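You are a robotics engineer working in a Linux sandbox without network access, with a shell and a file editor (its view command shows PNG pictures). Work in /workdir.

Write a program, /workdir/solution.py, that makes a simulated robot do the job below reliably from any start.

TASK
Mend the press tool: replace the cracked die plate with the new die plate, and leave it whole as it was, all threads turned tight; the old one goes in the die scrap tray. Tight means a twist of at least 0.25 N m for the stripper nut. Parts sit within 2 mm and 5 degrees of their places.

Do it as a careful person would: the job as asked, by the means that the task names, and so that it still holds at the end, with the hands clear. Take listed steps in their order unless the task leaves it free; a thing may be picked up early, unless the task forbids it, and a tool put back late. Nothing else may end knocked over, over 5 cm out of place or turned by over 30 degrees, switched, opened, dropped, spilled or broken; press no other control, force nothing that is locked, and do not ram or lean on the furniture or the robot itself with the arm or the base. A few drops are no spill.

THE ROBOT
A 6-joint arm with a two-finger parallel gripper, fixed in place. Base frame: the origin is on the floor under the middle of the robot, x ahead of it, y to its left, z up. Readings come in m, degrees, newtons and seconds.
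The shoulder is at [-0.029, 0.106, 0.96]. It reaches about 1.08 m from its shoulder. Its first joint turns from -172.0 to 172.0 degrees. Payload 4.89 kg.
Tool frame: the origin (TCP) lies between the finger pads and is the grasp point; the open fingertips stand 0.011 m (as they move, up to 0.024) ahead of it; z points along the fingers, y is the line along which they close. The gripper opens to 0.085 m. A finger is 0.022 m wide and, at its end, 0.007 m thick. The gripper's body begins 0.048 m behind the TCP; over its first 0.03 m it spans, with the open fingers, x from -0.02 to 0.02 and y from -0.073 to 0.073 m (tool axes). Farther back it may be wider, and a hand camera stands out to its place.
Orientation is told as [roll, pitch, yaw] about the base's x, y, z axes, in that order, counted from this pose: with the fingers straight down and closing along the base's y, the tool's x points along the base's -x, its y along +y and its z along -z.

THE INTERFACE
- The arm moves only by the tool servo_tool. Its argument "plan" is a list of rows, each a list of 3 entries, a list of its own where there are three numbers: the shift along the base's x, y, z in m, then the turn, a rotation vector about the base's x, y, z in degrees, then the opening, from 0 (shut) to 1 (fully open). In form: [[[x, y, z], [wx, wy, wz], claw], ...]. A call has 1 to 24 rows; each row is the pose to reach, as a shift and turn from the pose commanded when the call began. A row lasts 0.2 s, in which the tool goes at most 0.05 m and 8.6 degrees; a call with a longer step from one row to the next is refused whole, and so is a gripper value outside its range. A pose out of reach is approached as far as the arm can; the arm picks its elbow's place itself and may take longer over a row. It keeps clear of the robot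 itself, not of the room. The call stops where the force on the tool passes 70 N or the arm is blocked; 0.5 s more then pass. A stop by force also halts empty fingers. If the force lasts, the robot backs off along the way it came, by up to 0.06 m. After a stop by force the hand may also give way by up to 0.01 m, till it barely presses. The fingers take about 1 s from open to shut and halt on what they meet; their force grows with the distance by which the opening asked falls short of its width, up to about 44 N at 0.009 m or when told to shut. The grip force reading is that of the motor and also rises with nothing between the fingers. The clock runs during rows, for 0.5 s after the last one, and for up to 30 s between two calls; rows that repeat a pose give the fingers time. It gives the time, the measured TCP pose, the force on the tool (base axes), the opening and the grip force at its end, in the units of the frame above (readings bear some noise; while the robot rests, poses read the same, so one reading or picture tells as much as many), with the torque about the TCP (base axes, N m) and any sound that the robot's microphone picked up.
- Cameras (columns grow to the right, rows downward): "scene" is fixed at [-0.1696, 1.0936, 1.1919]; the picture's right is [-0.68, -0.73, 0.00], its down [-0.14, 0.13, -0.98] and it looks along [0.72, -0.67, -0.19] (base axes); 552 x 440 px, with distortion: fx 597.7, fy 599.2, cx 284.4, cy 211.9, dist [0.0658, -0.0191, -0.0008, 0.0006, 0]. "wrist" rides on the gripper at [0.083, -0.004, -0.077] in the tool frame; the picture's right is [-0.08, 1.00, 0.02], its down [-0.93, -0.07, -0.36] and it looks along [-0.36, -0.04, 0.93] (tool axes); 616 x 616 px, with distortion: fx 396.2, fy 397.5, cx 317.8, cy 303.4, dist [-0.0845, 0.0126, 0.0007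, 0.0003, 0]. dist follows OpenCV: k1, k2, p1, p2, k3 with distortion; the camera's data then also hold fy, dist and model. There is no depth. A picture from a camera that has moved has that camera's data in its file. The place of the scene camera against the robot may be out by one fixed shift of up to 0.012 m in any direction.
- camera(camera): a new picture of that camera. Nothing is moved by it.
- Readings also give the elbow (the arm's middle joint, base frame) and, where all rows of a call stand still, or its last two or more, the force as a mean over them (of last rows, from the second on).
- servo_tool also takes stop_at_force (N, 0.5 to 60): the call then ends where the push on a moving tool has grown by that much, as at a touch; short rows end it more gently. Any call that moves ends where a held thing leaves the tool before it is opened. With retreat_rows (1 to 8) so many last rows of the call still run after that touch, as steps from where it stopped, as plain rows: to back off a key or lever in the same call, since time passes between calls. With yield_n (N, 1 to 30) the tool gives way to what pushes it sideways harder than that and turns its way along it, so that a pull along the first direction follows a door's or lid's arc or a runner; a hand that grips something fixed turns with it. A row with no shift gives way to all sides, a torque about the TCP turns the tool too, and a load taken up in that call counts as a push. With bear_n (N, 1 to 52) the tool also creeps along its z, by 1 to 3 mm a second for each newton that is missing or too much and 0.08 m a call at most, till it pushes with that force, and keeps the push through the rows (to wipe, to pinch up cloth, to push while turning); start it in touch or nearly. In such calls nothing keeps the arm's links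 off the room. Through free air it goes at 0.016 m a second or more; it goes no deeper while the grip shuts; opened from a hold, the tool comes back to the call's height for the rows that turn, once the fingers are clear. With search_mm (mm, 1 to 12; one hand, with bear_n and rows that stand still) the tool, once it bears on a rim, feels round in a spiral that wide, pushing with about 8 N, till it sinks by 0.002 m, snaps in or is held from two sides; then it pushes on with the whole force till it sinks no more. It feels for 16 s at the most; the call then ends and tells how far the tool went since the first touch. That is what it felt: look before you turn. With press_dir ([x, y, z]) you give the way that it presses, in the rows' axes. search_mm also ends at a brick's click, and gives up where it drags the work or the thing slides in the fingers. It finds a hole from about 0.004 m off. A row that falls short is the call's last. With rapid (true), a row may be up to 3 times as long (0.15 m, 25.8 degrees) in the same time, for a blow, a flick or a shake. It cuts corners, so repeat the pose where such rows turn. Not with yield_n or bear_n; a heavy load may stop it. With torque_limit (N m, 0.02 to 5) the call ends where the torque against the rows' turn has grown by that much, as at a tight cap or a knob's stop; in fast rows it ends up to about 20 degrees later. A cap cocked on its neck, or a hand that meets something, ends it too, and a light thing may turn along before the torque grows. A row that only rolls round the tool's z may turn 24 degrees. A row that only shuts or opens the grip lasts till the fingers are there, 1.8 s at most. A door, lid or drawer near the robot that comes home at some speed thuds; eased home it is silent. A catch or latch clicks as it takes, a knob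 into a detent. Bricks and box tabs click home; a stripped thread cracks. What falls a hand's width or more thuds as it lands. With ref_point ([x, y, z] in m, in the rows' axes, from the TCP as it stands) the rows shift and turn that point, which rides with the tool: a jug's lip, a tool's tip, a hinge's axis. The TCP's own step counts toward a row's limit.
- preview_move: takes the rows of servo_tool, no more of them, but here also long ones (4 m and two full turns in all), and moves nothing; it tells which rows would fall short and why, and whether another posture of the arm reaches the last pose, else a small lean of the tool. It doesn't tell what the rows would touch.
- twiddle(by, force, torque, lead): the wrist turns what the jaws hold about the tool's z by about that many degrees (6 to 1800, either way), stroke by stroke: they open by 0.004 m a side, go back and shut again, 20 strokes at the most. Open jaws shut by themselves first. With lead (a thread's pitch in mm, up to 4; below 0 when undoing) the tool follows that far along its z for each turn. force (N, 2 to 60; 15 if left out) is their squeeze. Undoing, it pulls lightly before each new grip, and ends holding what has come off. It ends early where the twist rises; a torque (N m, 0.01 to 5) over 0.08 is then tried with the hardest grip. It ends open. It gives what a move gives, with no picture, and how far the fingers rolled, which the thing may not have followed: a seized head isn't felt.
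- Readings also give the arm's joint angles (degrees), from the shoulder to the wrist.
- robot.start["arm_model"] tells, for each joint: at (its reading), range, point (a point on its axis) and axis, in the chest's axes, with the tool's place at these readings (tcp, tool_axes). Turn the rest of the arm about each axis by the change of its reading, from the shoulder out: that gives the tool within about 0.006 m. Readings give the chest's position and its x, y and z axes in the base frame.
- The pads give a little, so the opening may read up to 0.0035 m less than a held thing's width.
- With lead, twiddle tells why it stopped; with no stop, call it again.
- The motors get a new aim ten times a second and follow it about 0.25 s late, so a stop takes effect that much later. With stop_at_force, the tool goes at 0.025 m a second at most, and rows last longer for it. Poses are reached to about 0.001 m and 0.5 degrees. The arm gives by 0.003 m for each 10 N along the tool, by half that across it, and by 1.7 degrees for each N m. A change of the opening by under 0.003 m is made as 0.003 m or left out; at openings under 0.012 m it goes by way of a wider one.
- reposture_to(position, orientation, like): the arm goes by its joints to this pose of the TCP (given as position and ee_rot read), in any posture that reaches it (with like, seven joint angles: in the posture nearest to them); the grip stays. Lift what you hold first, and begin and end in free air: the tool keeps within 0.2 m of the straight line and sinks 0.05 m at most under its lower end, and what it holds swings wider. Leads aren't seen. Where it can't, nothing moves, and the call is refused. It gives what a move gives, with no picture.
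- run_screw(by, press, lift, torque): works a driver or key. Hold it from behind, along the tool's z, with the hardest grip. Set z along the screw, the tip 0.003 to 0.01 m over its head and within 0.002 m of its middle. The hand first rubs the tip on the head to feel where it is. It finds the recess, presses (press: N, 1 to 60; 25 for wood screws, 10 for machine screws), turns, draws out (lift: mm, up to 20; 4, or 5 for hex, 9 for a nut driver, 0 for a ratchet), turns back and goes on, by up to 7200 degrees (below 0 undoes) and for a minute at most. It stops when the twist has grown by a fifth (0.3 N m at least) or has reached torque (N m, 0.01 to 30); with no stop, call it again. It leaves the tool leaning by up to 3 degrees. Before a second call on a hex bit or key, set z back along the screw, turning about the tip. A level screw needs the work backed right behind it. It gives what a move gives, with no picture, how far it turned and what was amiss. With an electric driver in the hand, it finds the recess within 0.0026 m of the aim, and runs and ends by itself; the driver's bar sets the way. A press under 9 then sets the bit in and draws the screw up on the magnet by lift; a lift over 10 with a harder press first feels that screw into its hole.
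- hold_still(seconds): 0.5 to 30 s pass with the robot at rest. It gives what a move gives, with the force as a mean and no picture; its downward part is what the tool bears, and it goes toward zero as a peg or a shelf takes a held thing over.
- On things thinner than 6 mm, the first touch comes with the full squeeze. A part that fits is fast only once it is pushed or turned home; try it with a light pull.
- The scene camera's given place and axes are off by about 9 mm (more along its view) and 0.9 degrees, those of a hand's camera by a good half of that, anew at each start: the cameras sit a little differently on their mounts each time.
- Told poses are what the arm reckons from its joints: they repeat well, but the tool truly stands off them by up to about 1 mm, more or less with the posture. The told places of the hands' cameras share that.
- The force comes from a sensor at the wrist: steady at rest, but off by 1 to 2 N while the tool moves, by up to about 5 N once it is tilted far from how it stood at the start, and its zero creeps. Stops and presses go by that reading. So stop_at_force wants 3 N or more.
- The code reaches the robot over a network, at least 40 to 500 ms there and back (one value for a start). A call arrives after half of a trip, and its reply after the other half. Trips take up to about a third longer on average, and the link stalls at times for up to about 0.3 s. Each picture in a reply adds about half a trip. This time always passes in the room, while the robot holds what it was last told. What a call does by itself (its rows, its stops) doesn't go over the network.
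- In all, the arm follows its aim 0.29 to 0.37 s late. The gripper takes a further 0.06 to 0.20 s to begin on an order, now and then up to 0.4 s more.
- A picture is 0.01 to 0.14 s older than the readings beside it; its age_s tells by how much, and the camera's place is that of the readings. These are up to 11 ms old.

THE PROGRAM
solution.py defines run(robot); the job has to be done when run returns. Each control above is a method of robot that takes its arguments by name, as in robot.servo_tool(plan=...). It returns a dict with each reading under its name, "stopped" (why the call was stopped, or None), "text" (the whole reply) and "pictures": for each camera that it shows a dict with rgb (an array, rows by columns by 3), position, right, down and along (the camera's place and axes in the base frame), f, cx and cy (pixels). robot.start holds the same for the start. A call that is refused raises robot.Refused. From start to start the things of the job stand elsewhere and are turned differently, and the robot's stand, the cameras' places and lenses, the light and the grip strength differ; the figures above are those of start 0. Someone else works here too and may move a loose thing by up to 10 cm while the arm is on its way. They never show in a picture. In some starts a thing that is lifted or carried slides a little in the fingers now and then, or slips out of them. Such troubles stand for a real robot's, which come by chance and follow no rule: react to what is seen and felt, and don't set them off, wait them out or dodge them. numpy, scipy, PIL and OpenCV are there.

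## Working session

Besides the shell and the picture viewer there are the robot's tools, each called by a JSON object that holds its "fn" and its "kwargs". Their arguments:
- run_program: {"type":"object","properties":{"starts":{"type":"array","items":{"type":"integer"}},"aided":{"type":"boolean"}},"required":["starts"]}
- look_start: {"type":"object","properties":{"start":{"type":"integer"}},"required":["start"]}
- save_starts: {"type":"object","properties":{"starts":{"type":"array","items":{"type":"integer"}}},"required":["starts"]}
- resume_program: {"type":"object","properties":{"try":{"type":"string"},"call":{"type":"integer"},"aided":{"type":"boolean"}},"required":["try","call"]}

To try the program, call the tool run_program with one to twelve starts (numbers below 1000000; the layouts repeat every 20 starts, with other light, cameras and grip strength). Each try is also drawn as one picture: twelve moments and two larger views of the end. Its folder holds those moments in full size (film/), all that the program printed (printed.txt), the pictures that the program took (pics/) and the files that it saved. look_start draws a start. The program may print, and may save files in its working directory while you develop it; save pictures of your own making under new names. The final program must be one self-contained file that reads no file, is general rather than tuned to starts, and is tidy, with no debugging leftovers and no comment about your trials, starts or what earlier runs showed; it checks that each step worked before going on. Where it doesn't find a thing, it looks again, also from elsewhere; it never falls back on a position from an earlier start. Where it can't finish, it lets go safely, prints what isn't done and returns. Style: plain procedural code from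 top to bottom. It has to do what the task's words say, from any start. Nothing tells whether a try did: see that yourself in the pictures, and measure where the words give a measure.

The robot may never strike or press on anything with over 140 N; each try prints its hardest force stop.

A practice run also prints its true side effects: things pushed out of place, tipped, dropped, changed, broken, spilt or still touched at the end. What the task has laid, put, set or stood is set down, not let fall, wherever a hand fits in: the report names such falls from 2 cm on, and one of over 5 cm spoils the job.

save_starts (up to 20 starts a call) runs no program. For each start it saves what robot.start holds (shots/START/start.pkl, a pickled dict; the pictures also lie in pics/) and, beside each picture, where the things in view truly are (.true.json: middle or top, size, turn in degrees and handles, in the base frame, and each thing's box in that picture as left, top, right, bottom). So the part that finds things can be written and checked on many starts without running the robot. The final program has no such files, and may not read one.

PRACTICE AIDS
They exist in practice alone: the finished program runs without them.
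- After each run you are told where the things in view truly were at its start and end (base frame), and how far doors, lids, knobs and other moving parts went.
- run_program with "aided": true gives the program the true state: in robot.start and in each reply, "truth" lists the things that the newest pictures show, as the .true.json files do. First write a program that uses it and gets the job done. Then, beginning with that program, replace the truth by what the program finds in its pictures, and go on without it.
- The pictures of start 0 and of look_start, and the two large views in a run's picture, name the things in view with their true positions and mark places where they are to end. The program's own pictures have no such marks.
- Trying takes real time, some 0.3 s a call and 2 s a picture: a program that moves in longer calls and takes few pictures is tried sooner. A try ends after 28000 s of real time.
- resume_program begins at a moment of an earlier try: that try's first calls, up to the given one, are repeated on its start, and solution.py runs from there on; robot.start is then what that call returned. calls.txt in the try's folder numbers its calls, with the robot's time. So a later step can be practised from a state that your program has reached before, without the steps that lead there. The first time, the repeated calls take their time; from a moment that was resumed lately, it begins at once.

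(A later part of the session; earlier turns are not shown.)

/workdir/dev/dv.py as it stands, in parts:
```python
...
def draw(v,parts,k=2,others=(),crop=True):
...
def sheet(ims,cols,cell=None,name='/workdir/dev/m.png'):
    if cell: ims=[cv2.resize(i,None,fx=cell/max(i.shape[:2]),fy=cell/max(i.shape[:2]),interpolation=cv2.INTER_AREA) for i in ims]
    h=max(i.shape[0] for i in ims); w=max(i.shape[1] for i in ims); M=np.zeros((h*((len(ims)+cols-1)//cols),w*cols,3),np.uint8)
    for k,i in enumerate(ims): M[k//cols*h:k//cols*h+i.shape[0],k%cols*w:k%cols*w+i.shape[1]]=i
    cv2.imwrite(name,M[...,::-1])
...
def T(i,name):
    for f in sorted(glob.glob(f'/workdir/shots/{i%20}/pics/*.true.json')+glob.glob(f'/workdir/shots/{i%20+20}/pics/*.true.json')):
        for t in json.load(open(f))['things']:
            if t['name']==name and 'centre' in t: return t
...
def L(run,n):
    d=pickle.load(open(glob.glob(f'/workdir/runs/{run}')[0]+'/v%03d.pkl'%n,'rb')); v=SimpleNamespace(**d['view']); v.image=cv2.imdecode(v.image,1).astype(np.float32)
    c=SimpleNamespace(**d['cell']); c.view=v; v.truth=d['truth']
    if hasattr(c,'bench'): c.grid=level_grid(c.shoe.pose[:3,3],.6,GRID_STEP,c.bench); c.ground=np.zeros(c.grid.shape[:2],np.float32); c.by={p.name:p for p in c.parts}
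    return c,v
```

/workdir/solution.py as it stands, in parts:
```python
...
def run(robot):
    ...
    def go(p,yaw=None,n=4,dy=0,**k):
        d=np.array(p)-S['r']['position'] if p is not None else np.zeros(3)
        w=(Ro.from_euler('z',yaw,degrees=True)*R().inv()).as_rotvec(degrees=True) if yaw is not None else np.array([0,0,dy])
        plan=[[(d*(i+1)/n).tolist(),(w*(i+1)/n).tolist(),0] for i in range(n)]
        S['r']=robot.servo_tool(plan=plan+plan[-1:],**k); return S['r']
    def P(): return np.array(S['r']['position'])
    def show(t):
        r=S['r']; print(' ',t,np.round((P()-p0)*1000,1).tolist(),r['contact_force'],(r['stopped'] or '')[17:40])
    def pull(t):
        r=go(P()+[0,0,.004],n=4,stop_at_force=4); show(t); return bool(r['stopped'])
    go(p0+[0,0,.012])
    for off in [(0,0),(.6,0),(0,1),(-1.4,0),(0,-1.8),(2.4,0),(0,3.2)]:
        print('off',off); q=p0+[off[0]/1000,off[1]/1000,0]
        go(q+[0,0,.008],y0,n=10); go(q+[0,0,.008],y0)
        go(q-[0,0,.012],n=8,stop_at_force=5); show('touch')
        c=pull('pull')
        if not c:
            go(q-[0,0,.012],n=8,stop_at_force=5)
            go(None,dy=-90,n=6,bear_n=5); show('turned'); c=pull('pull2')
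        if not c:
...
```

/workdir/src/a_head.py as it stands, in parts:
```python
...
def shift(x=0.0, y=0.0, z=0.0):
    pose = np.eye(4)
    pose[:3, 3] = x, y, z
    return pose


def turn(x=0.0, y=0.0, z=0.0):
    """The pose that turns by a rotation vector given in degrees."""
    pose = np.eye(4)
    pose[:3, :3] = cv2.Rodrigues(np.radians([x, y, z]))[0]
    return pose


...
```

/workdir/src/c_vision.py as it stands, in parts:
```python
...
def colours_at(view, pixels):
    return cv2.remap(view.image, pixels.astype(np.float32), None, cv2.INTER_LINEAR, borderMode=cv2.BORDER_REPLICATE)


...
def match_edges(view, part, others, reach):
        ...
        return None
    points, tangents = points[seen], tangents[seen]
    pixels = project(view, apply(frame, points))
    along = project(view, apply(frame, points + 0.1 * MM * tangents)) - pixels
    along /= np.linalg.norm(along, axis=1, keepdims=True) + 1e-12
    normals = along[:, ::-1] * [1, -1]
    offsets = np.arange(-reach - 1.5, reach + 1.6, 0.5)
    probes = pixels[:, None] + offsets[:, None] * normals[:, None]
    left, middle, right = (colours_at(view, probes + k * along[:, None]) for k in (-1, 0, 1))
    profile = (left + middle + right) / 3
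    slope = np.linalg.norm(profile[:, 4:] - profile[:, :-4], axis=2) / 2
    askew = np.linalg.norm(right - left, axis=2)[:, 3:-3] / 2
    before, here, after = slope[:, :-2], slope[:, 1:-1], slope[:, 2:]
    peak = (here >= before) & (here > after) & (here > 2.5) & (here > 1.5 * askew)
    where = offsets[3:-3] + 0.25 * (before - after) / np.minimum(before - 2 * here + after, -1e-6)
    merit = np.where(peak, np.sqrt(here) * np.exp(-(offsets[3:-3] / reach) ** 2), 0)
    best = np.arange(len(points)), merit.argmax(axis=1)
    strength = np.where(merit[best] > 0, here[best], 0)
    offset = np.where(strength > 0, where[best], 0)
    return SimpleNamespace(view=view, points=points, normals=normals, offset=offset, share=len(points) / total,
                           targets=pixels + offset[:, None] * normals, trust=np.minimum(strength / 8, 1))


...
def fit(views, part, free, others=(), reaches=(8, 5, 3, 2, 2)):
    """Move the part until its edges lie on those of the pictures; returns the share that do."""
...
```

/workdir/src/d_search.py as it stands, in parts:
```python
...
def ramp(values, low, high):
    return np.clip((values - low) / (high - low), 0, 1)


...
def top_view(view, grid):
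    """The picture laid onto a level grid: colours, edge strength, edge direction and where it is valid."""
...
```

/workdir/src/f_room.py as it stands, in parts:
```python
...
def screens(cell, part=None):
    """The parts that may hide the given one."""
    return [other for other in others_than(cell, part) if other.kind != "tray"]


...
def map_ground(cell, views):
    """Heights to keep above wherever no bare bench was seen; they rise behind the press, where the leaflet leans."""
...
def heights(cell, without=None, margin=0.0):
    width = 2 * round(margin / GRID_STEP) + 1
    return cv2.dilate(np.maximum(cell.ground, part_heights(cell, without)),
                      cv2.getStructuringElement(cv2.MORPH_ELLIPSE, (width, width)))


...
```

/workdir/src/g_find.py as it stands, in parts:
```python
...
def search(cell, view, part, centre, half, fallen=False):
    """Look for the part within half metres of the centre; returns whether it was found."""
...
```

```bash
cd /workdir && head -5 solution.py && grep "^\[76|" runs/009_start7/log.txt | cut -c1-220
```

```text
import numpy as np
from scipy.spatial.transform import Rotation as Ro
def run(robot):
    S={'r':robot.start}
    p0=np.array(S['r']['position']); y0=S['r']['ee_rot'][2]
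[76|366]   * twiddle {'by': -1800, 'force': 45, 'torque': 1.5, 'lead': -1.25} [0.7802, 0.078, 0.8315] [0.0, 0.1, 147.3] F [-0.4, -0.1, -0.5] M [0.02, -0.07, -0.01] o 0.025 it has come off its thread and is still held  -1
```

{"fn": "resume_program", "kwargs": {"try": "009_start7", "call": 76, "aided": true}}

```text
start 7: the program ran to its end; ended at 620 s after 48 calls; force stops 0; side effects: the hand isn't clear of pt stripper; picture: runs/010_start7/film.png
truly, at the start (base frame, m): new die plate middle [0.608, -0.255, 0.741], turned -78.0 degrees; strip guide plate middle [0.787, 0.109, 0.776], turned -102.0 degrees; stripper plate middle [0.787, 0.109, 0.785], turned -102.0 degrees; stop collar middle [0.804, 0.189, 0.785], turned -102.0 degrees; stop collar middle [0.77, 0.03, 0.785], turned -102.0 degrees; punch bolster middle [0.787, 0.109, 0.825], turned -102.0 degrees; stripper nut middle [0.794, 0.141, 0.799], turned -102.0 degrees; stripper nut middle [0.78, 0.078, 0.799], turned -102.0 degrees; cracked die plate middle [0.787, 0.109, 0.764], turned -102.0 degrees; die scrap tray top [0.835, -0.193, 0.738], turned -65.0 degrees
truly, at the end (base frame, m): new die plate middle [0.608, -0.255, 0.741], turned -78.0 degrees; strip guide plate middle [0.755, 0.095, 0.776], turned -33.0 degrees; stripper plate middle [0.755, 0.095, 0.785], turned -33.0 degrees; stop collar middle [0.687, 0.139, 0.785], turned -33.0 degrees; stop collar middle [0.823, 0.051, 0.785], turned -33.0 degrees; punch bolster middle [0.838, -0.194, 0.778], turned -155.0 degrees; stripper nut middle [0.728, 0.113, 0.799], turned -33.0 degrees; stripper nut middle [0.782, 0.078, 0.807], turned -176.0 degrees; cracked die plate middle [0.755, 0.095, 0.764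], turned -33.0 degrees; die shoe middle [0.755, 0.095, 0.785], turned -33.0 degrees; leaflet middle [1.04, 0.14, 0.868], turned -100.0 degrees; die scrap tray middle [0.835, -0.193, 0.753], turned -65.0 degrees
[0.7803 0.0781 0.8314] [0.0, 0.1, 147.3] -151.7 [-0.4, -0.1, -0.5]
off (0, 0)
  touch [-0.2, -0.2, -5.1] [-0.1, 0.4, 1.1]  the force on the tool 
  pull [-0.1, -0.2, -5.0] [0.0, 0.1, 0.0]  the force on the tool 
  undo -180.0 [-0.4, 0.0, 0.1] [-0.4, 0.3, -0.5] ts thread and is still 
off (0.6, 0)
  touch [-0.1, 0.0, -5.3] [-1.6, -0.7, -3.1]  the force on the tool 
  pull [0.7, -0.6, 0.0] [-0.5, 0.0, -0.4] 
  turned [-0.4, -0.1, -5.8] [-1.5, 0.5, 4.7] 
  pull2 [-0.4, -0.1, -5.8] [-0.9, 0.2, -0.4]  the force on the tool 
  undo -270.0 [-0.2, -0.1, -0.4] [0.0, -0.1, -0.4] ts thread and is still 
off (0, 1)
  touch [-0.2, 0.2, -5.7] [0.5, -0.7, 0.5]  the force on the tool 
  pull [-0.3, 0.2, -5.7] [0.4, -0.5, 0.9]  the force on the tool 
  undo -180.0 [-0.9, -0.7, 0.1] [-0.3, 0.5, 0.1] ts thread and is still 
off (-1.4, 0)
  touch [-1.5, -0.9, -5.7] [0.3, -0.4, 1.3]  the force on the tool 
  pull [-1.5, -0.9, -5.7] [0.4, -0.4, 0.8]  the force on the tool 
  undo -720.0 [-0.7, -0.4, 1.2] [-0.4, 0.1, -1.0] ts thread and is still 
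off (0, -1.8)
  touch [-0.6, -1.2, -3.2] [-0.2, 0.2, 0.6]  the force on the tool 
  pull [-0.5, -1.5, -3.1] [-0.1, -0.1, 0.0]  the force on the tool 
  undo -180.0 [-0.8, -0.8, 1.7] [0.2, -0.2, -0.5] ts thread and is still 
off (2.4, 0)
  touch [2.3, -0.3, -0.6] [-0.4, 0.1, 1.1]  the force on the tool 
  pull [2.3, -0.6, 3.3] [0.0, 0.3, -0.5] 
  turned [0.8, 0.0, -1.4] [-6.4, -0.9, 5.0] 
  pull2 [0.8, 0.0, -1.4] [-1.0, -0.2, -0.7]  the force on the tool 
  undo -91.0 [1.7, 0.3, -1.0] [0.1, -0.2, 0.0] , or the strokes slip, 
it turns too hard, or the strokes slip, at about 1.05 N m
```

```bash
cd /workdir && python - <<'E'
s=open('solution.py').read()
a=s.index("    for off in")
s=s[:a]+'''    for off in [(.6,0),(0,0),(-1.4,0),(2.4,0),(0,3.2),(-3,0),(1,1),(0,-2.5)]:
        print('off',off); q=p0+[off[0]/1000,off[1]/1000,0]
        go(q+[0,0,.008],y0,n=10); go(q+[0,0,.008],y0)
        go(q-[0,0,.012],n=8,stop_at_force=5); show('touch'); t=S['r']['time']
        r=go(None,n=2,bear_n=10,search_mm=4); show('search %.0fs'%(r['time']-t)); print('   ',r['ee_rot'],r.get('heard'),[(k,v) for k,v in r.items() if k not in robot.start and k!='text'],(r['stopped'] or '')[:200])
        c=pull('pull')
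        if not c:
            go(q-[0,0,.012],n=8,stop_at_force=5)
            go(None,dy=-90,n=6,bear_n=5,torque_limit=.15); show('turned'); c=pull('pull2')
        if c:
            S['r']=robot.twiddle(by=180,force=45,lead=1.25,torque=.3); show('do %s'%S['r']['fingers rolled'])
            S['r']=robot.twiddle(by=-900,force=45,lead=-1.25,torque=.5); show('undo %s'%S['r']['fingers rolled'])
            if 'still held' not in (S['r']['stopped'] or ''): print(S['r']['stopped']); return
            p0[2]=P()[2]
        go(P()+[0,0,.008])
'''
open('solution.py','w').write(s)
E
```

```text
(no output)
```

{"fn": "resume_program", "kwargs": {"try": "009_start7", "call": 76, "aided": true}}

```text
start 7: the program ran to its end; ended at 474 s after 8 calls; force stops 0; side effects: the hand isn't clear of pt collar1; picture: runs/011_start7/film.png
truly, at the start (base frame, m): new die plate middle [0.608, -0.255, 0.741], turned -78.0 degrees; strip guide plate middle [0.787, 0.109, 0.776], turned -102.0 degrees; stripper plate middle [0.787, 0.109, 0.785], turned -102.0 degrees; stop collar middle [0.804, 0.189, 0.785], turned -102.0 degrees; stop collar middle [0.77, 0.03, 0.785], turned -102.0 degrees; punch bolster middle [0.787, 0.109, 0.825], turned -102.0 degrees; stripper nut middle [0.794, 0.141, 0.799], turned -102.0 degrees; stripper nut middle [0.78, 0.078, 0.799], turned -102.0 degrees; cracked die plate middle [0.787, 0.109, 0.764], turned -102.0 degrees; die scrap tray top [0.835, -0.193, 0.738], turned -65.0 degrees
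truly, at the end (base frame, m): new die plate middle [0.608, -0.255, 0.741], turned -78.0 degrees; strip guide plate middle [0.787, 0.107, 0.776], turned -101.0 degrees; stripper plate middle [0.787, 0.107, 0.785], turned -101.0 degrees; stop collar middle [0.802, 0.187, 0.785], turned -101.0 degrees; stop collar middle [0.771, 0.028, 0.785], turned -101.0 degrees; punch bolster middle [0.838, -0.194, 0.778], turned -155.0 degrees; stripper nut middle [0.793, 0.139, 0.799], turned -101.0 degrees; stripper nut middle [0.781, 0.075, 0.807], turned 11.0 degrees; cracked die plate middle [0.787, 0.107, 0.764], turned -101.0 degrees; die shoe middle [0.787, 0.107, 0.785], turned -101.0 degrees; leaflet middle [1.027, 0.142, 0.868], turned -103.0 degrees; die scrap tray middle [0.835, -0.193, 0.753], turned -65.0 degrees
[0.7803 0.0781 0.8314] [0.0, 0.1, 147.3] -151.7 [-0.4, -0.1, -0.5]
off (0.6, 0)
  touch [0.6, -0.2, -5.4] [-0.7, 0.3, 0.6]  the force on the tool 
  search 7s [0.4, -2.2, -5.6] [-1.0, -3.4, 0.6]  it sank and bears agai
    [-0.1, 0.1, 147.4] None [('mean force', [-0.64, 0.93, 7.91]), ("joints allow a turn about the tool's z of", [320.0, -20.0]), ('the tool went since the first touch', [-0.0001, -0.0021, -0.0001]), ('stopped in row 3', 'it sank and bears again, or is held from two sides; the commanded pose is now the measured one')] stopped in row 3: it sank and bears again, or is held from two sides; the commanded pose is now the measured one
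  pull [0.6, -1.8, -5.5] [-1.0, -3.1, 0.2]  the force on the tool 
  do 180.0 [0.4, -0.3, -6.3] [-0.1, 0.4, 0.3] 
  undo -777.0 [0.3, -2.5, -3.3] [-0.1, 0.0, 0.4] 
None
```

```bash
cd /workdir && cat > dev/t11.py <<'E'
exec(open('dev/dv.py').read())
print(T(7,'leaflet'))
for run in sorted(glob.glob('runs/009_start*')):
    out=[]
    for f in sorted(glob.glob(run+'/v*.pkl')):
        d=pickle.load(open(f,'rb'))
        for t in d['truth']:
            if t['name'] in('leaflet','die scrap tray'):
                k=(t['name'][-4:],tuple(t.get('centre',t.get('top'))[:2]),t['yaw'])
                if k not in [o[1] for o in out]: out.append((f[-7:-4],k))
    print(run[-7:],out)
E
python dev/t11.py | cut -c1-330
```

```text
None
_start1 [('001', ('flet', (0.957, 0.44), -96.0)), ('002', ('tray', (0.807, 0.07), -80.0)), ('012', ('tray', (0.808, 0.07), -80.0))]
start11 [('001', ('tray', (0.699, 0.338), -66.0)), ('002', ('flet', (0.921, 0.58), -84.0))]
start13 [('001', ('tray', (0.778, 0.055), -91.0)), ('002', ('flet', (1.027, 0.328), -90.0))]
start14 [('001', ('tray', (0.716, -0.084), -87.0)), ('001', ('flet', (1.047, 0.181), -89.0))]
start15 [('001', ('tray', (0.845, 0.149), -84.0)), ('001', ('flet', (1.061, 0.486), -86.0))]
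start17 [('001', ('tray', (0.626, 0.357), 90.0)), ('002', ('flet', (1.11, 0.343), -94.0))]
start18 [('001', ('tray', (0.915, 0.169), -85.0)), ('002', ('flet', (1.141, 0.529), -95.0))]
start19 [('001', ('tray', (0.757, 0.213), -101.0)), ('002', ('flet', (0.967, 0.645), -86.0))]
_start3 [('001', ('tray', (0.696, -0.18), -174.0)), ('001', ('flet', (1.097, 0.038), -117.0))]
_start4 [('001', ('tray', (0.723, -0.149), -83.0)), ('002', ('flet', (1.094, 0.013), -95.0))]
_start5 [('001', ('tray', (0.515, -0.482), -37.0)), ('002', ('flet', (0.968, -0.503), -155.0)), ('061', ('tray', (0.515, -0.483), -37.0))]
_start7 [('001', ('tray', (0.835, -0.193), -65.0)), ('001', ('flet', (1.027, 0.142), -103.0))]
```

View /workdir/runs/010_start7/film.png

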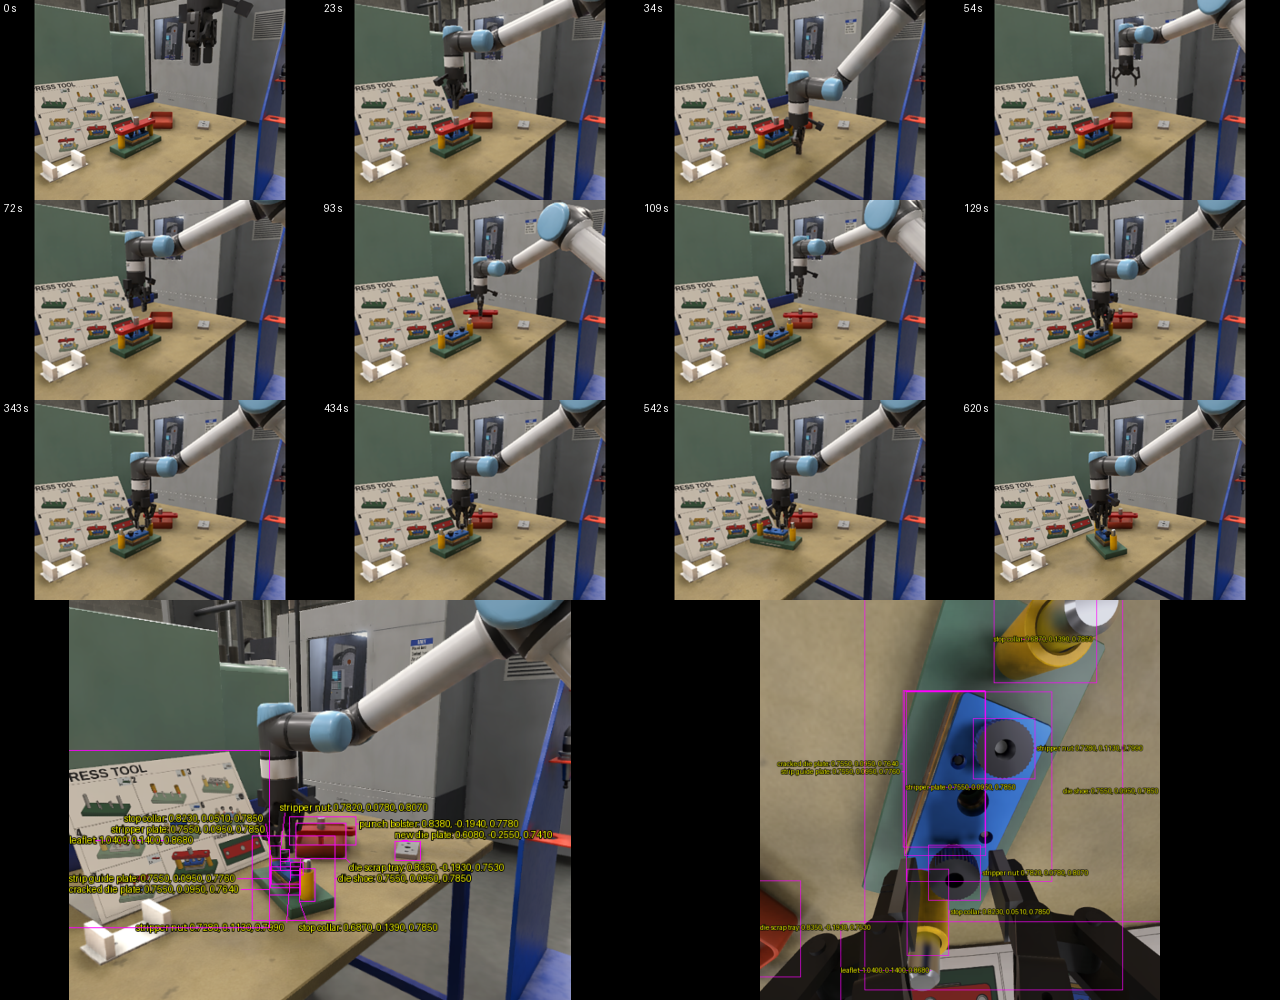

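```bash
cd /workdir && tail -48 runs/010_start7/calls.txt | grep twiddle; ls runs/010_start7/film; python - <<'E'
import cv2,glob,numpy as np
fs=sorted(glob.glob('runs/010_start7/film/*'))
ims=[cv2.imread(f) for f in fs]; print([i.shape for i in ims][-5:])
sel=[i for i in ims if i.shape==ims[0].shape][7:12]
h,w=sel[0].shape[:2]
cv2.imwrite('dev/m.png',np.hstack([cv2.resize(i[int(h*.42):int(h*.85),int(w*.25):int(w*.6)],None,fx=2.4*552/w,fy=2.4*552/w,interpolation=cv2.INTER_CUBIC) for i in (sel[0],sel[1],sel[3],sel[4])]))
E
cat > dev/t11.py <<'E'
exec(open('dev/dv.py').read())
for run in sorted(glob.glob('runs/00[89]_start*')):
    out=[];last=None
    for f in sorted(glob.glob(run+'/v*.pkl')):
        d=pickle.load(open(f,'rb'))
        for t in d['truth']:
            if t['name']=='die shoe':
                k=np.r_[np.array(t['centre'][:2])*1000,t['yaw']]
                if last is not None and np.abs(k-last).max()>1.5: out.append((f[-7:-4],(k-last).round().tolist(),d['cell']['reading']['time']))
                last=k
    print(run[-7:],round(d['cell']['shoe'].size[0],3),out)
E
python dev/t11.py
```

```text
83 396.1 s twiddle
93 434.3 s twiddle
100 465.5 s twiddle
107 542.3 s twiddle
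114 571.9 s twiddle
124 620.0 s twiddle
00_0s.png
01_23s.png
02_34s.png
03_54s.png
04_72s.png
05_93s.png
06_109s.png
07_129s.png
08_343s.png
09_434s.png
10_542s.png
11_620s.png
[(400, 640, 3), (400, 640, 3), (400, 640, 3), (400, 640, 3), (400, 640, 3)]
_start2 1.071 [('047', [-4.0, -10.0, -1.0], 927.5)]
_start1 0.977 []
start11 1.012 []
start13 0.975 [('053', [-2.0, 0.0, -4.0], 1200.5)]
start14 1.035 []
start15 1.055 []
start17 0.92 []
start18 0.958 []
start19 0.95 [('042', [2.0, 2.0, -1.0], 869.0), ('066', [2.0, 0.0, -4.0], 1506.8)]
_start3 1.053 []
_start4 0.933 []
_start5 0.916 [('054', [0.0, 2.0, -2.0], 1152.6), ('059', [-1.0, -1.0, -2.0], 1387.5)]
_start7 1.037 [('065', [-17.0, -5.0, -7.0], 1544.4)]
```

View /workdir/dev/m.png

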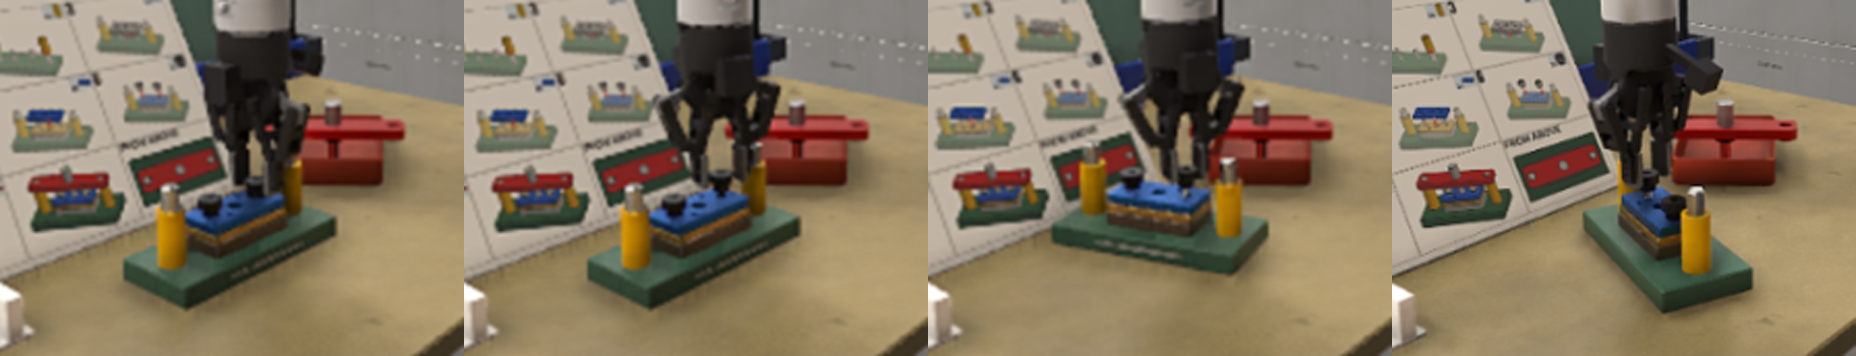

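```bash
cd /workdir
python - <<'E'
import glob,re,numpy as np
D={}
for f in sorted(glob.glob('runs/00[89]_start*/log.txt')):
    for l in open(f):
        m=re.search(r'\] hold (.*?) ([\d.]+) \[(.*?)\] \[(.*?)\]',l)
        if m:
            a=np.r_[float(m[2]),np.array(m[3].split(),float),np.array(m[4].split(),float)]; D.setdefault(m[1],[]).append(a)
            if np.abs(a[1:4]).max()>2.4 or np.abs(a[4:]).max()>2: print(f[5:16],l.strip())
np.set_printoptions(precision=2,suppress=True)
for k,v in D.items(): print(k,len(v),np.median(v,0),np.std(v,0),np.min(v,0)[0])
E
grep -h "follow" runs/00[89]_start*/log.txt | python -c "
import sys,re,numpy as np
D={}
for l in sys.stdin:
    m=re.search(r'v\d+ (.*?) (True|False) ([\d.]+)',l); D.setdefault((m[1],m[2]),[]).append(float(m[3]))
for k in sorted(D): print(k,len(D[k]),np.round(np.percentile(D[k],[0,5,50,100]),2))"
```

```text
008_start2/ [89|363] hold right nut 0.762 [ 0.22 -0.1  -3.31] [ 0.08  0.18 -0.  ]
008_start2/ [169|828] hold left nut 0.777 [ 0.75 -0.13 -6.02] [ 0.02  0.04 -0.  ]
008_start2/ [305|1070] hold guide plate 0.845 [ 0.11 -0.27 -0.54] [ 0.16 -2.83 -0.22]
009_start1/ [161|789] hold guide plate 0.884 [ 0.79  0.15 -4.9 ] [ 0.06 -0.15 -0.  ]
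009_start11 [195|758] hold new die plate 0.807 [-0.95 -0.01  2.8 ] [-0.07  0.1  -0.04]
009_start13 [183|823] hold cracked die plate 0.84 [-0.61 -0.07 -5.91] [0.01 0.36 0.2 ]
009_start13 [322|1460] hold punch bolster 0.892 [-1.08  0.   -2.48] [ 0.26  2.12 -0.07]
009_start14 [287|1045] hold guide plate 0.967 [ 0.29 -0.06 -4.73] [ 0.02 -0.03 -0.04]
009_start14 [388|1577] hold punch bolster 0.906 [-0.05  0.02 -4.54] [0.24 0.47 0.29]
009_start19 [392|1599] hold cracked die plate 0.904 [-1.09  0.08 -3.79] [ 0.   -1.07 -0.01]
009_start5/ [356|1466] hold cracked die plate 0.924 [ 0.39  0.02 -2.45] [-0.06 -0.05  0.49]
009_start7/ [184|764] hold cracked die plate 0.799 [-0.97  0.54 -7.  ] [-0.08 -0.46  0.1 ]
009_start7/ [335|1243] hold right nut 0.499 [ 0.45  0.36 -1.35] [-0.14 -2.02 -0.  ]
punch bolster 20 [ 0.85 -0.17 -0.01 -0.6   0.04  0.01  0.14] [0.04 0.47 0.15 1.09 0.15 0.52 0.2 ] 0.749
right nut 23 [ 0.76  0.22 -0.08 -1.11  0.01 -0.03  0.  ] [0.07 0.55 0.19 0.72 0.12 0.49 0.  ] 0.499
left nut 21 [ 0.78  0.21 -0.07 -0.98  0.02 -0.07  0.  ] [0.06 0.56 0.19 1.18 0.07 0.51 0.  ] 0.65
stripper plate 21 [ 0.88 -0.33 -0.06 -1.02  0.04  0.13  0.02] [0.03 0.37 0.21 0.58 0.04 0.17 0.13] 0.827
guide plate 21 [ 0.88  0.11 -0.05 -1.54  0.05 -0.04 -0.02] [0.04 0.5  0.2  1.21 0.07 0.64 0.13] 0.845
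cracked die plate 27 [ 0.84 -0.11  0.02 -1.24  0.07  0.11  0.02] [0.05 0.58 0.14 1.57 0.13 0.33 0.41] 0.751
new die plate 10 [ 0.8  -0.74 -0.04  1.04  0.01  0.04  0.01] [0.08 0.76 0.17 1.48 0.11 0.65 0.15] 0.594
('cracked die plate', 'True') 54 [0.68 0.73 0.86 0.98]
('die shoe', 'False') 7 [0.   0.   0.08 0.53]
('die shoe', 'True') 191 [0.6  0.66 0.84 0.93]
('guide plate', 'False') 4 [0.08 0.13 0.58 0.86]
('guide plate', 'True') 54 [0.82 0.85 0.91 1.  ]
('left nut', 'False') 1 [0.06 0.06 0.06 0.06]
('left nut', 'True') 65 [0.8  0.81 0.9  1.  ]
('new die plate', 'True') 45 [0.72 0.86 0.9  0.99]
('punch bolster', 'False') 1 [0.25 0.25 0.25 0.25]
('punch bolster', 'True') 49 [0.7  0.84 0.94 0.99]
('right nut', 'False') 3 [0.02 0.03 0.08 0.51]
('right nut', 'True') 85 [0.68 0.83 0.92 1.  ]
('scrap tray', 'True') 38 [0.66 0.71 0.82 0.89]
('stripper plate', 'True') 52 [0.83 0.88 0.92 1.  ]
```

```bash
cd /workdir && grep "follow.*die shoe" runs/00[89]_start*/log.txt | awk '$7<0.68' | cut -c1-110 | awk '!s[$1 $3]++'; cat > dev/t11.py <<'E'
exec(open('dev/dv.py').read())
import re
ims=[]
for f in sorted(glob.glob('runs/009_start*/log.txt')):
    seen=set()
    for l in open(f):
        m=re.search(r'follow v(\d+) die shoe \w+ ([\d.]+)',l)
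        if m and .3<float(m[2])<.68 and m[1] not in seen and len(seen)<2:
            seen.add(m[1]); c,v=L(f.split('/')[1],int(m[1])); fit([v],c.shoe,SLIDING,screens(c,c.shoe)); ims.append(draw(v,[c.shoe],1,screens(c,c.shoe),False)[:520,110:510])
sheet(ims[:8],4)
E
python dev/t11.py
```

```text
runs/008_start2/log.txt:[238|952] follow v50 die shoe False 0.088 [802.06 380.71 738.3 ] y-96.9 t0.0 (0.0s)
runs/008_start2/log.txt:[279|1024] follow v55 die shoe False 0.308 [798.11 370.48 738.3 ] y-97.7 t0.0 (0.0s)
runs/008_start2/log.txt:[305|1070] follow v58 die shoe True 0.672 [797.65 370.31 738.3 ] y-97.9 t0.0 (0.0s)
runs/008_start2/log.txt:[412|1497] follow v69 die shoe False 0.0 [797.04 370.64 738.3 ] y-97.9 t0.0 (0.0s)
runs/008_start2/log.txt:[445|1758] follow v72 die shoe False 0.0 [796.84 370.55 738.3 ] y-98.0 t0.0 (0.0s)
runs/009_start13/log.txt:[282|1200] follow v53 die shoe True 0.623 [744.66 372.93 746.6 ] y-107.1 t0.0 (0.0s)
runs/009_start17/log.txt:[33|88] follow v12 die shoe False 0.0 [780.64 443.52 741.6 ] y-97.7 t0.0 (0.0s)
runs/009_start5/log.txt:[54|120] follow v14 die shoe True 0.671 [ 718.75 -315.18  739.1 ] y-164.2 t0.0 (0.0s)
runs/009_start5/log.txt:[93|402] follow v21 die shoe True 0.624 [ 718.52 -315.72  739.1 ] y-164.1 t0.0 (0.0s)
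runs/009_start5/log.txt:[128|683] follow v28 die shoe True 0.636 [ 718.23 -315.59  739.1 ] y-164.1 t0.0 (0.0s)
runs/009_start5/log.txt:[148|722] follow v32 die shoe True 0.63 [ 718.26 -315.81  739.1 ] y-164.1 t0.0 (0.0s)
runs/009_start5/log.txt:[171|763] follow v36 die shoe False 0.532 [ 718.26 -315.81  739.1 ] y-164.1 t0.0 (0.0s
runs/009_start5/log.txt:[194|804] follow v40 die shoe True 0.636 [ 718.51 -315.92  739.1 ] y-164.2 t0.0 (0.0s)
runs/009_start5/log.txt:[216|843] follow v43 die shoe True 0.658 [ 718.65 -315.92  739.1 ] y-164.1 t0.0 (0.0s)
runs/009_start5/log.txt:[237|880] follow v46 die shoe True 0.611 [ 718.35 -315.89  739.1 ] y-164.1 t0.0 (0.0s)
runs/009_start5/log.txt:[258|917] follow v49 die shoe True 0.597 [ 718.6  -316.06  739.1 ] y-164.2 t0.0 (0.0s)
runs/009_start5/log.txt:[288|1153] follow v54 die shoe True 0.658 [ 717.87 -314.57  739.1 ] y-165.5 t0.0 (0.0s
runs/009_start7/log.txt:[366|1544] follow v65 die shoe False 0.082 [786.55 109.94 733.8 ] y-102.2 t0.0 (0.0s)
```

View /workdir/dev/m.png

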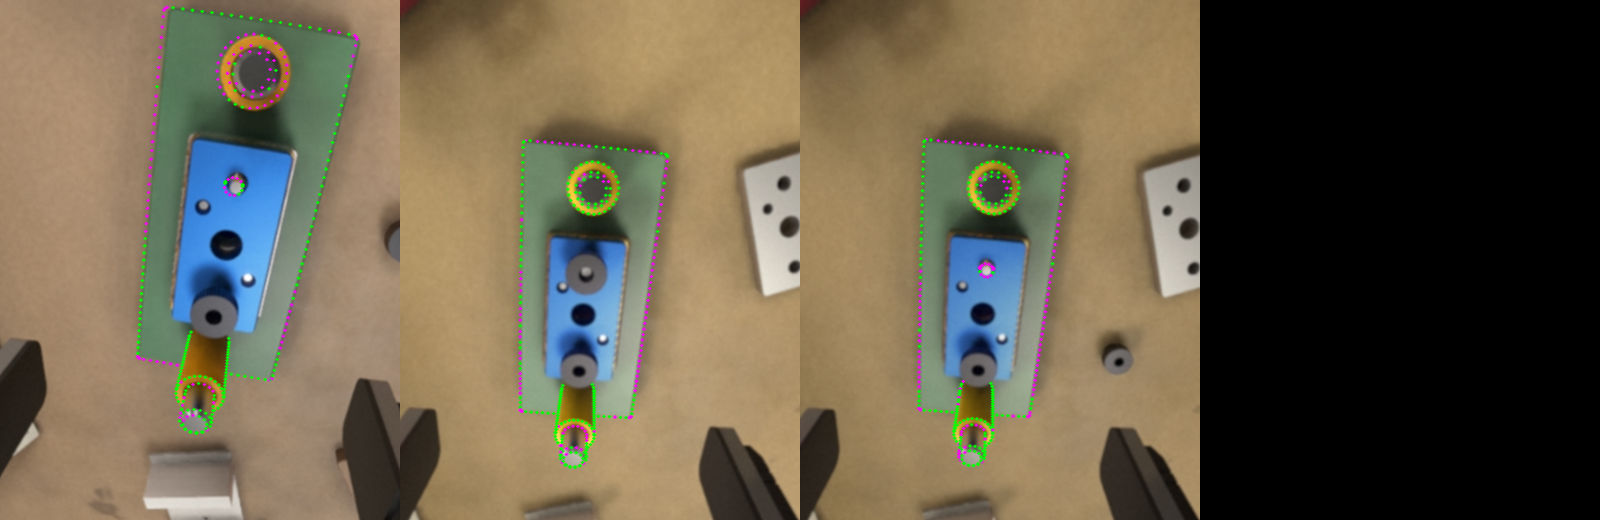

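```bash
cd /workdir && cat > dev/t12.py <<'E'
exec(open('dev/dv.py').read())
import re,inspect
src=open('src/c_vision.py').read()
ev=[]
for f in sorted(glob.glob('runs/009_start*/log.txt')):
    for l in open(f):
        m=re.search(r'follow v(\d+) (.*?) True [\d.]+ \[(.*?)\] y(\S+) t0.0',l)
        if m: ev.append((f.split('/')[1],int(m[1]),m[2],tuple(np.array(m[3].split(),float)),float(m[4])))
ev=list({e[:3]:e for e in ev}.values())[::2]; print(len(ev))
A='profile = (left + middle + right) / 3\n'
var={'base':[], 't5':[('strength / 8','strength / 5')], 't4':[('strength / 8','strength / 4'),('here > 2.5','here > 2')],
 'dark':[('strength / 8','strength / 5'),('colours_at(view, probes + k * along[:, None])','lift(colours_at(view, probes + k * along[:, None]))')],
 'wide':[('strength / 8','strength / 4'),('here > 2.5','here > 2'),('for k in (-1, 0, 1)','for k in (-1.6, 0, 1.6)'),('[:, 3:-3] / 2','[:, 3:-3] / 2.6')]}
def lift(c): return c+np.minimum(c,60)*.7
for name in sys.argv[1:]:
    s=src
    for a,b in var[name]: assert a in s; s=s.replace(a,b)
    exec(s); rng=np.random.default_rng(0); T_={};F={}
    for run,n,nm,p,yaw in ev:
        c,v=L(run,n); q=c.by[nm]; pose=shift(*np.array(p)/1000)@turn(z=yaw); q.pose=pose; o=screens(c,q)
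        T_.setdefault(q.kind,[]).append(fit([v],q,SLIDING,o,(4,3,2,2))); pose=q.pose
        for k in range(2):
            a=rng.uniform(0,6.3); r=rng.uniform(.006,.04); q.pose=pose@shift(r*np.cos(a),r*np.sin(a))@turn(z=rng.normal()*4)
            s_=fit([v],q,SLIDING,o)
            if gap(q.pose,pose)>.002: F.setdefault(q.kind,[]).append(s_)
    print(name,' | '.join('%s T%s F%s'%(k,np.percentile(T_[k],[0,5,50]),np.percentile(F[k],[50,95,100])) for k in T_))
E
(python dev/t12.py base t5 wide > /tmp/a.txt &  python dev/t12.py t4 dark > /tmp/b.txt; wait); cat /tmp/a.txt /tmp/b.txt
```

```text
261
base tray T[0.68 0.71 0.85] F[0.19 0.46 0.57] | bolster T[0.71 0.8  0.94] F[0.1  0.24 0.42] | shoe T[0.6  0.64 0.84] F[0.1  0.32 0.49] | nut T[0.78 0.81 0.92] F[0.11 0.29 0.47] | plate T[0.68 0.79 0.91] F[0.13 0.31 0.45]
t5 tray T[0.69 0.72 0.85] F[0.21 0.49 0.58] | bolster T[0.71 0.83 0.94] F[0.11 0.25 0.43] | shoe T[0.6  0.64 0.85] F[0.12 0.32 0.5 ] | nut T[0.78 0.82 0.94] F[0.14 0.34 0.48] | plate T[0.7  0.79 0.91] F[0.14 0.33 0.46]
wide tray T[0.71 0.71 0.85] F[0.22 0.47 0.59] | bolster T[0.7  0.82 0.94] F[0.12 0.26 0.44] | shoe T[0.58 0.61 0.83] F[0.13 0.32 0.47] | nut T[0.76 0.82 0.94] F[0.15 0.31 0.48] | plate T[0.68 0.77 0.9 ] F[0.16 0.33 0.44]
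261
t4 tray T[0.71 0.72 0.85] F[0.22 0.43 0.6 ] | bolster T[0.72 0.82 0.94] F[0.14 0.29 0.44] | shoe T[0.6  0.64 0.85] F[0.15 0.32 0.56] | nut T[0.78 0.83 0.94] F[0.18 0.35 0.48] | plate T[0.71 0.8  0.91] F[0.17 0.34 0.46]
dark tray T[0.67 0.69 0.77] F[0.21 0.45 0.61] | bolster T[0.73 0.83 0.94] F[0.12 0.3  0.44] | shoe T[0.58 0.6  0.84] F[0.13 0.32 0.45] | nut T[0.63 0.77 0.95] F[0.14 0.32 0.38] | plate T[0.61 0.7  0.91] F[0.14 0.33 0.49]
```

```bash
cd /workdir && python - <<'E'
s=open('dev/t12.py').read()
s=s.replace("def lift(c)","""var['soft']=[('strength / 8','strength / 6'),('(np.abs(m.offset) < 1.2)','ramp(np.abs(m.offset), 2.2, 1.0)'),('others, 2) for view','others, 2.5) for view')]
var['soft2']=[('strength / 8','strength / 6'),('(np.abs(m.offset) < 1.2)','ramp(np.abs(m.offset), 2.2, 1.0)'),('others, 2) for view','others, 2.5) for view'),('1.5 * askew','2.2 * askew')]
def lift(c)""")
open('dev/t12.py','w').write(s)
E
(python dev/t12.py soft > /tmp/a.txt &  python dev/t12.py soft2 > /tmp/b.txt; wait); cat /tmp/a.txt /tmp/b.txt
cat > dev/t11.py <<'E'
exec(open('dev/dv.py').read())
ims=[]
for run,n in (('009_start5',36),('009_start5',49),('009_start1',40)):
    c,v=L(run,n); print(fit([v],c.shoe,SLIDING,screens(c,c.shoe))); ims.append(draw(v,[c.shoe],3 if '5' in run else 2,screens(c,c.shoe)))
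sheet(ims,3)
E
python dev/t11.py
```

```text
261
soft tray T[0.72 0.76 0.88] F[0.25 0.54 0.63] | bolster T[0.78 0.87 0.96] F[0.12 0.27 0.48] | shoe T[0.75 0.77 0.88] F[0.14 0.37 0.54] | nut T[0.79 0.84 0.94] F[0.15 0.38 0.54] | plate T[0.81 0.87 0.93] F[0.16 0.34 0.5 ]
261
soft2 tray T[0.72 0.76 0.88] F[0.25 0.52 0.63] | bolster T[0.75 0.84 0.96] F[0.09 0.25 0.47] | shoe T[0.7  0.72 0.84] F[0.11 0.37 0.59] | nut T[0.77 0.81 0.93] F[0.1  0.28 0.54] | plate T[0.77 0.86 0.92] F[0.13 0.31 0.48]
0.5488319993019104
0.6122907400131226
0.8169525861740112
```

View /workdir/dev/m.png

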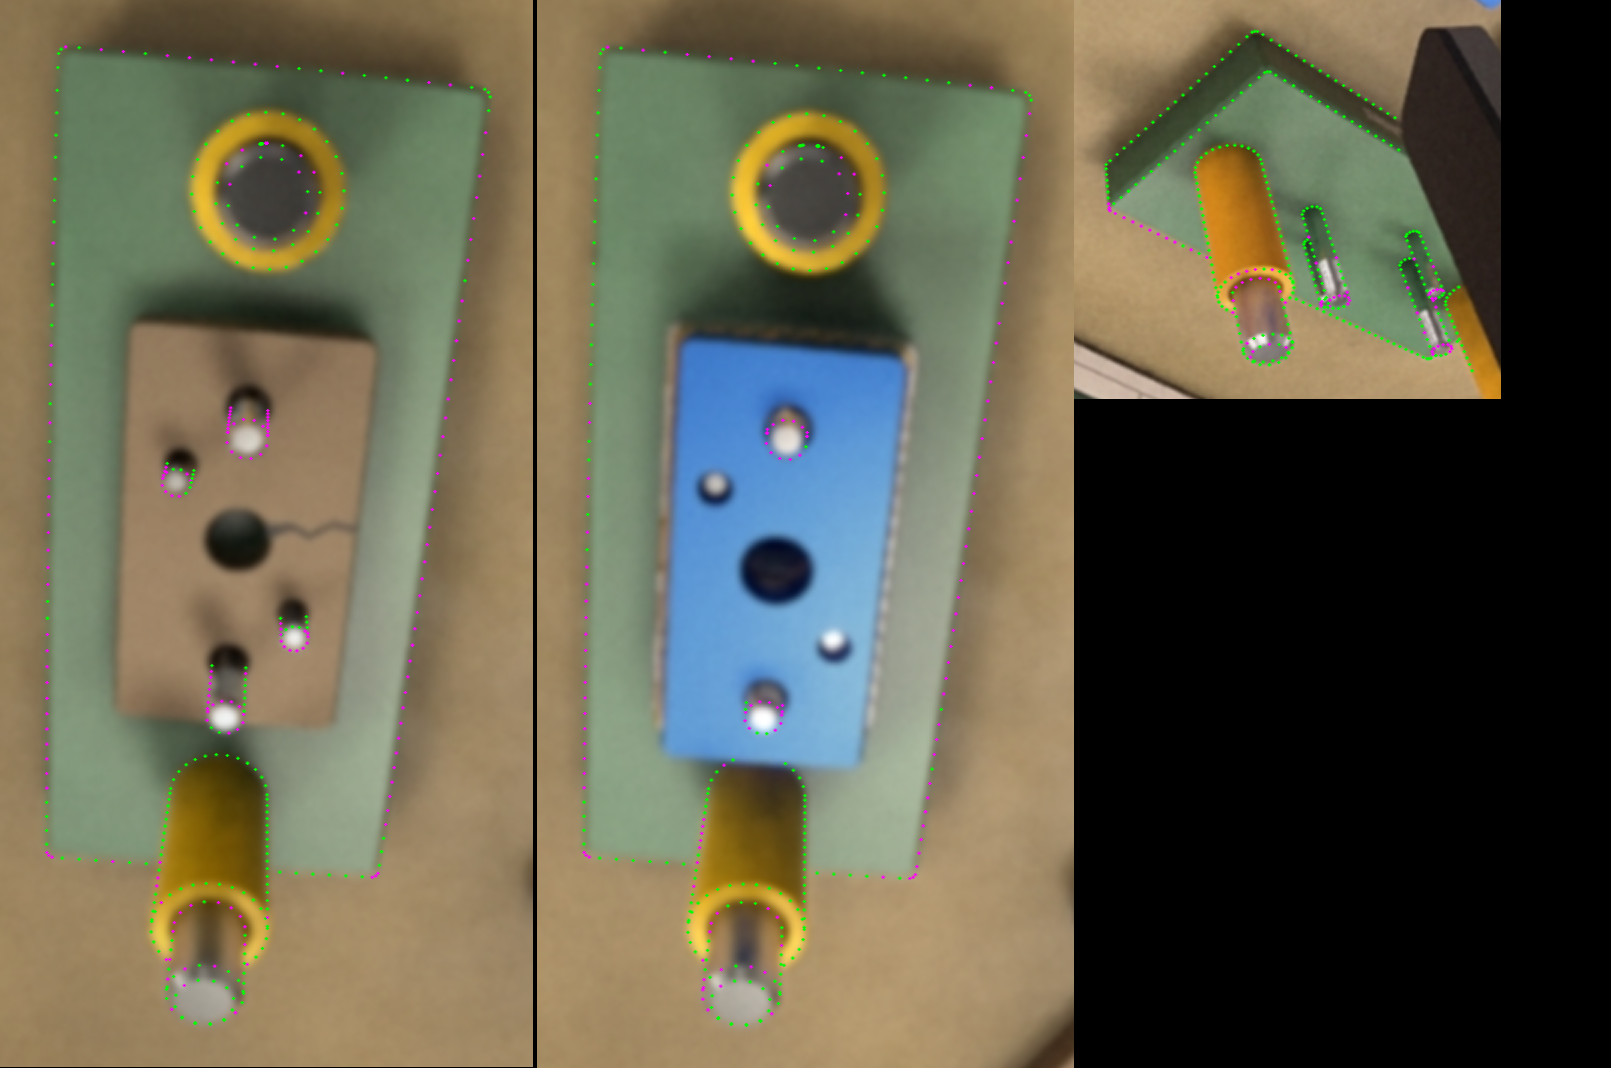

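```bash
cd /workdir
cp -r src src_v1; cat > dev/t11.py <<'E'
exec(open('dev/dv.py').read())
import re
ims=[]
for run in ('009_start18','009_start3','009_start17','009_start5','009_start11','009_start15'):
    log=open(f'runs/{run}/log.txt').read(); n=int(re.search(r'follow v(\d+)',log)[1])
    ns=[1,2,3,4,5]+sorted({int(k) for k in re.findall(r'search v(\d+)',log) if int(k)<n})
    c,_=L(run,n); vs=[L(run,k)[1] for k in ns]
    for v in vs: v.mount=c.mount
    map_ground(c,vs); h=heights(c)
    col=np.zeros(h.shape+(3,),np.float32)
    for v in vs[1:5]+vs[5:]+vs[:1]:
        a,_,_,ok=top_view(v,c.grid); col[ok]=a[ok]
    col[c.ground>0]=col[c.ground>0]*.6+np.array([0,0,90]); col[c.ground>.06]+=np.array([70,0,0])
    r=np.linalg.norm(c.grid[...,:2]-ARM_AXIS,axis=2); col[abs(r-.92)<.001]=255
    ims.append(np.clip(col,0,255).astype(np.uint8)[::-1,::-1][100:520,40:])
sheet(ims,3)
E
python dev/t11.py
```

```text
(no output)
```

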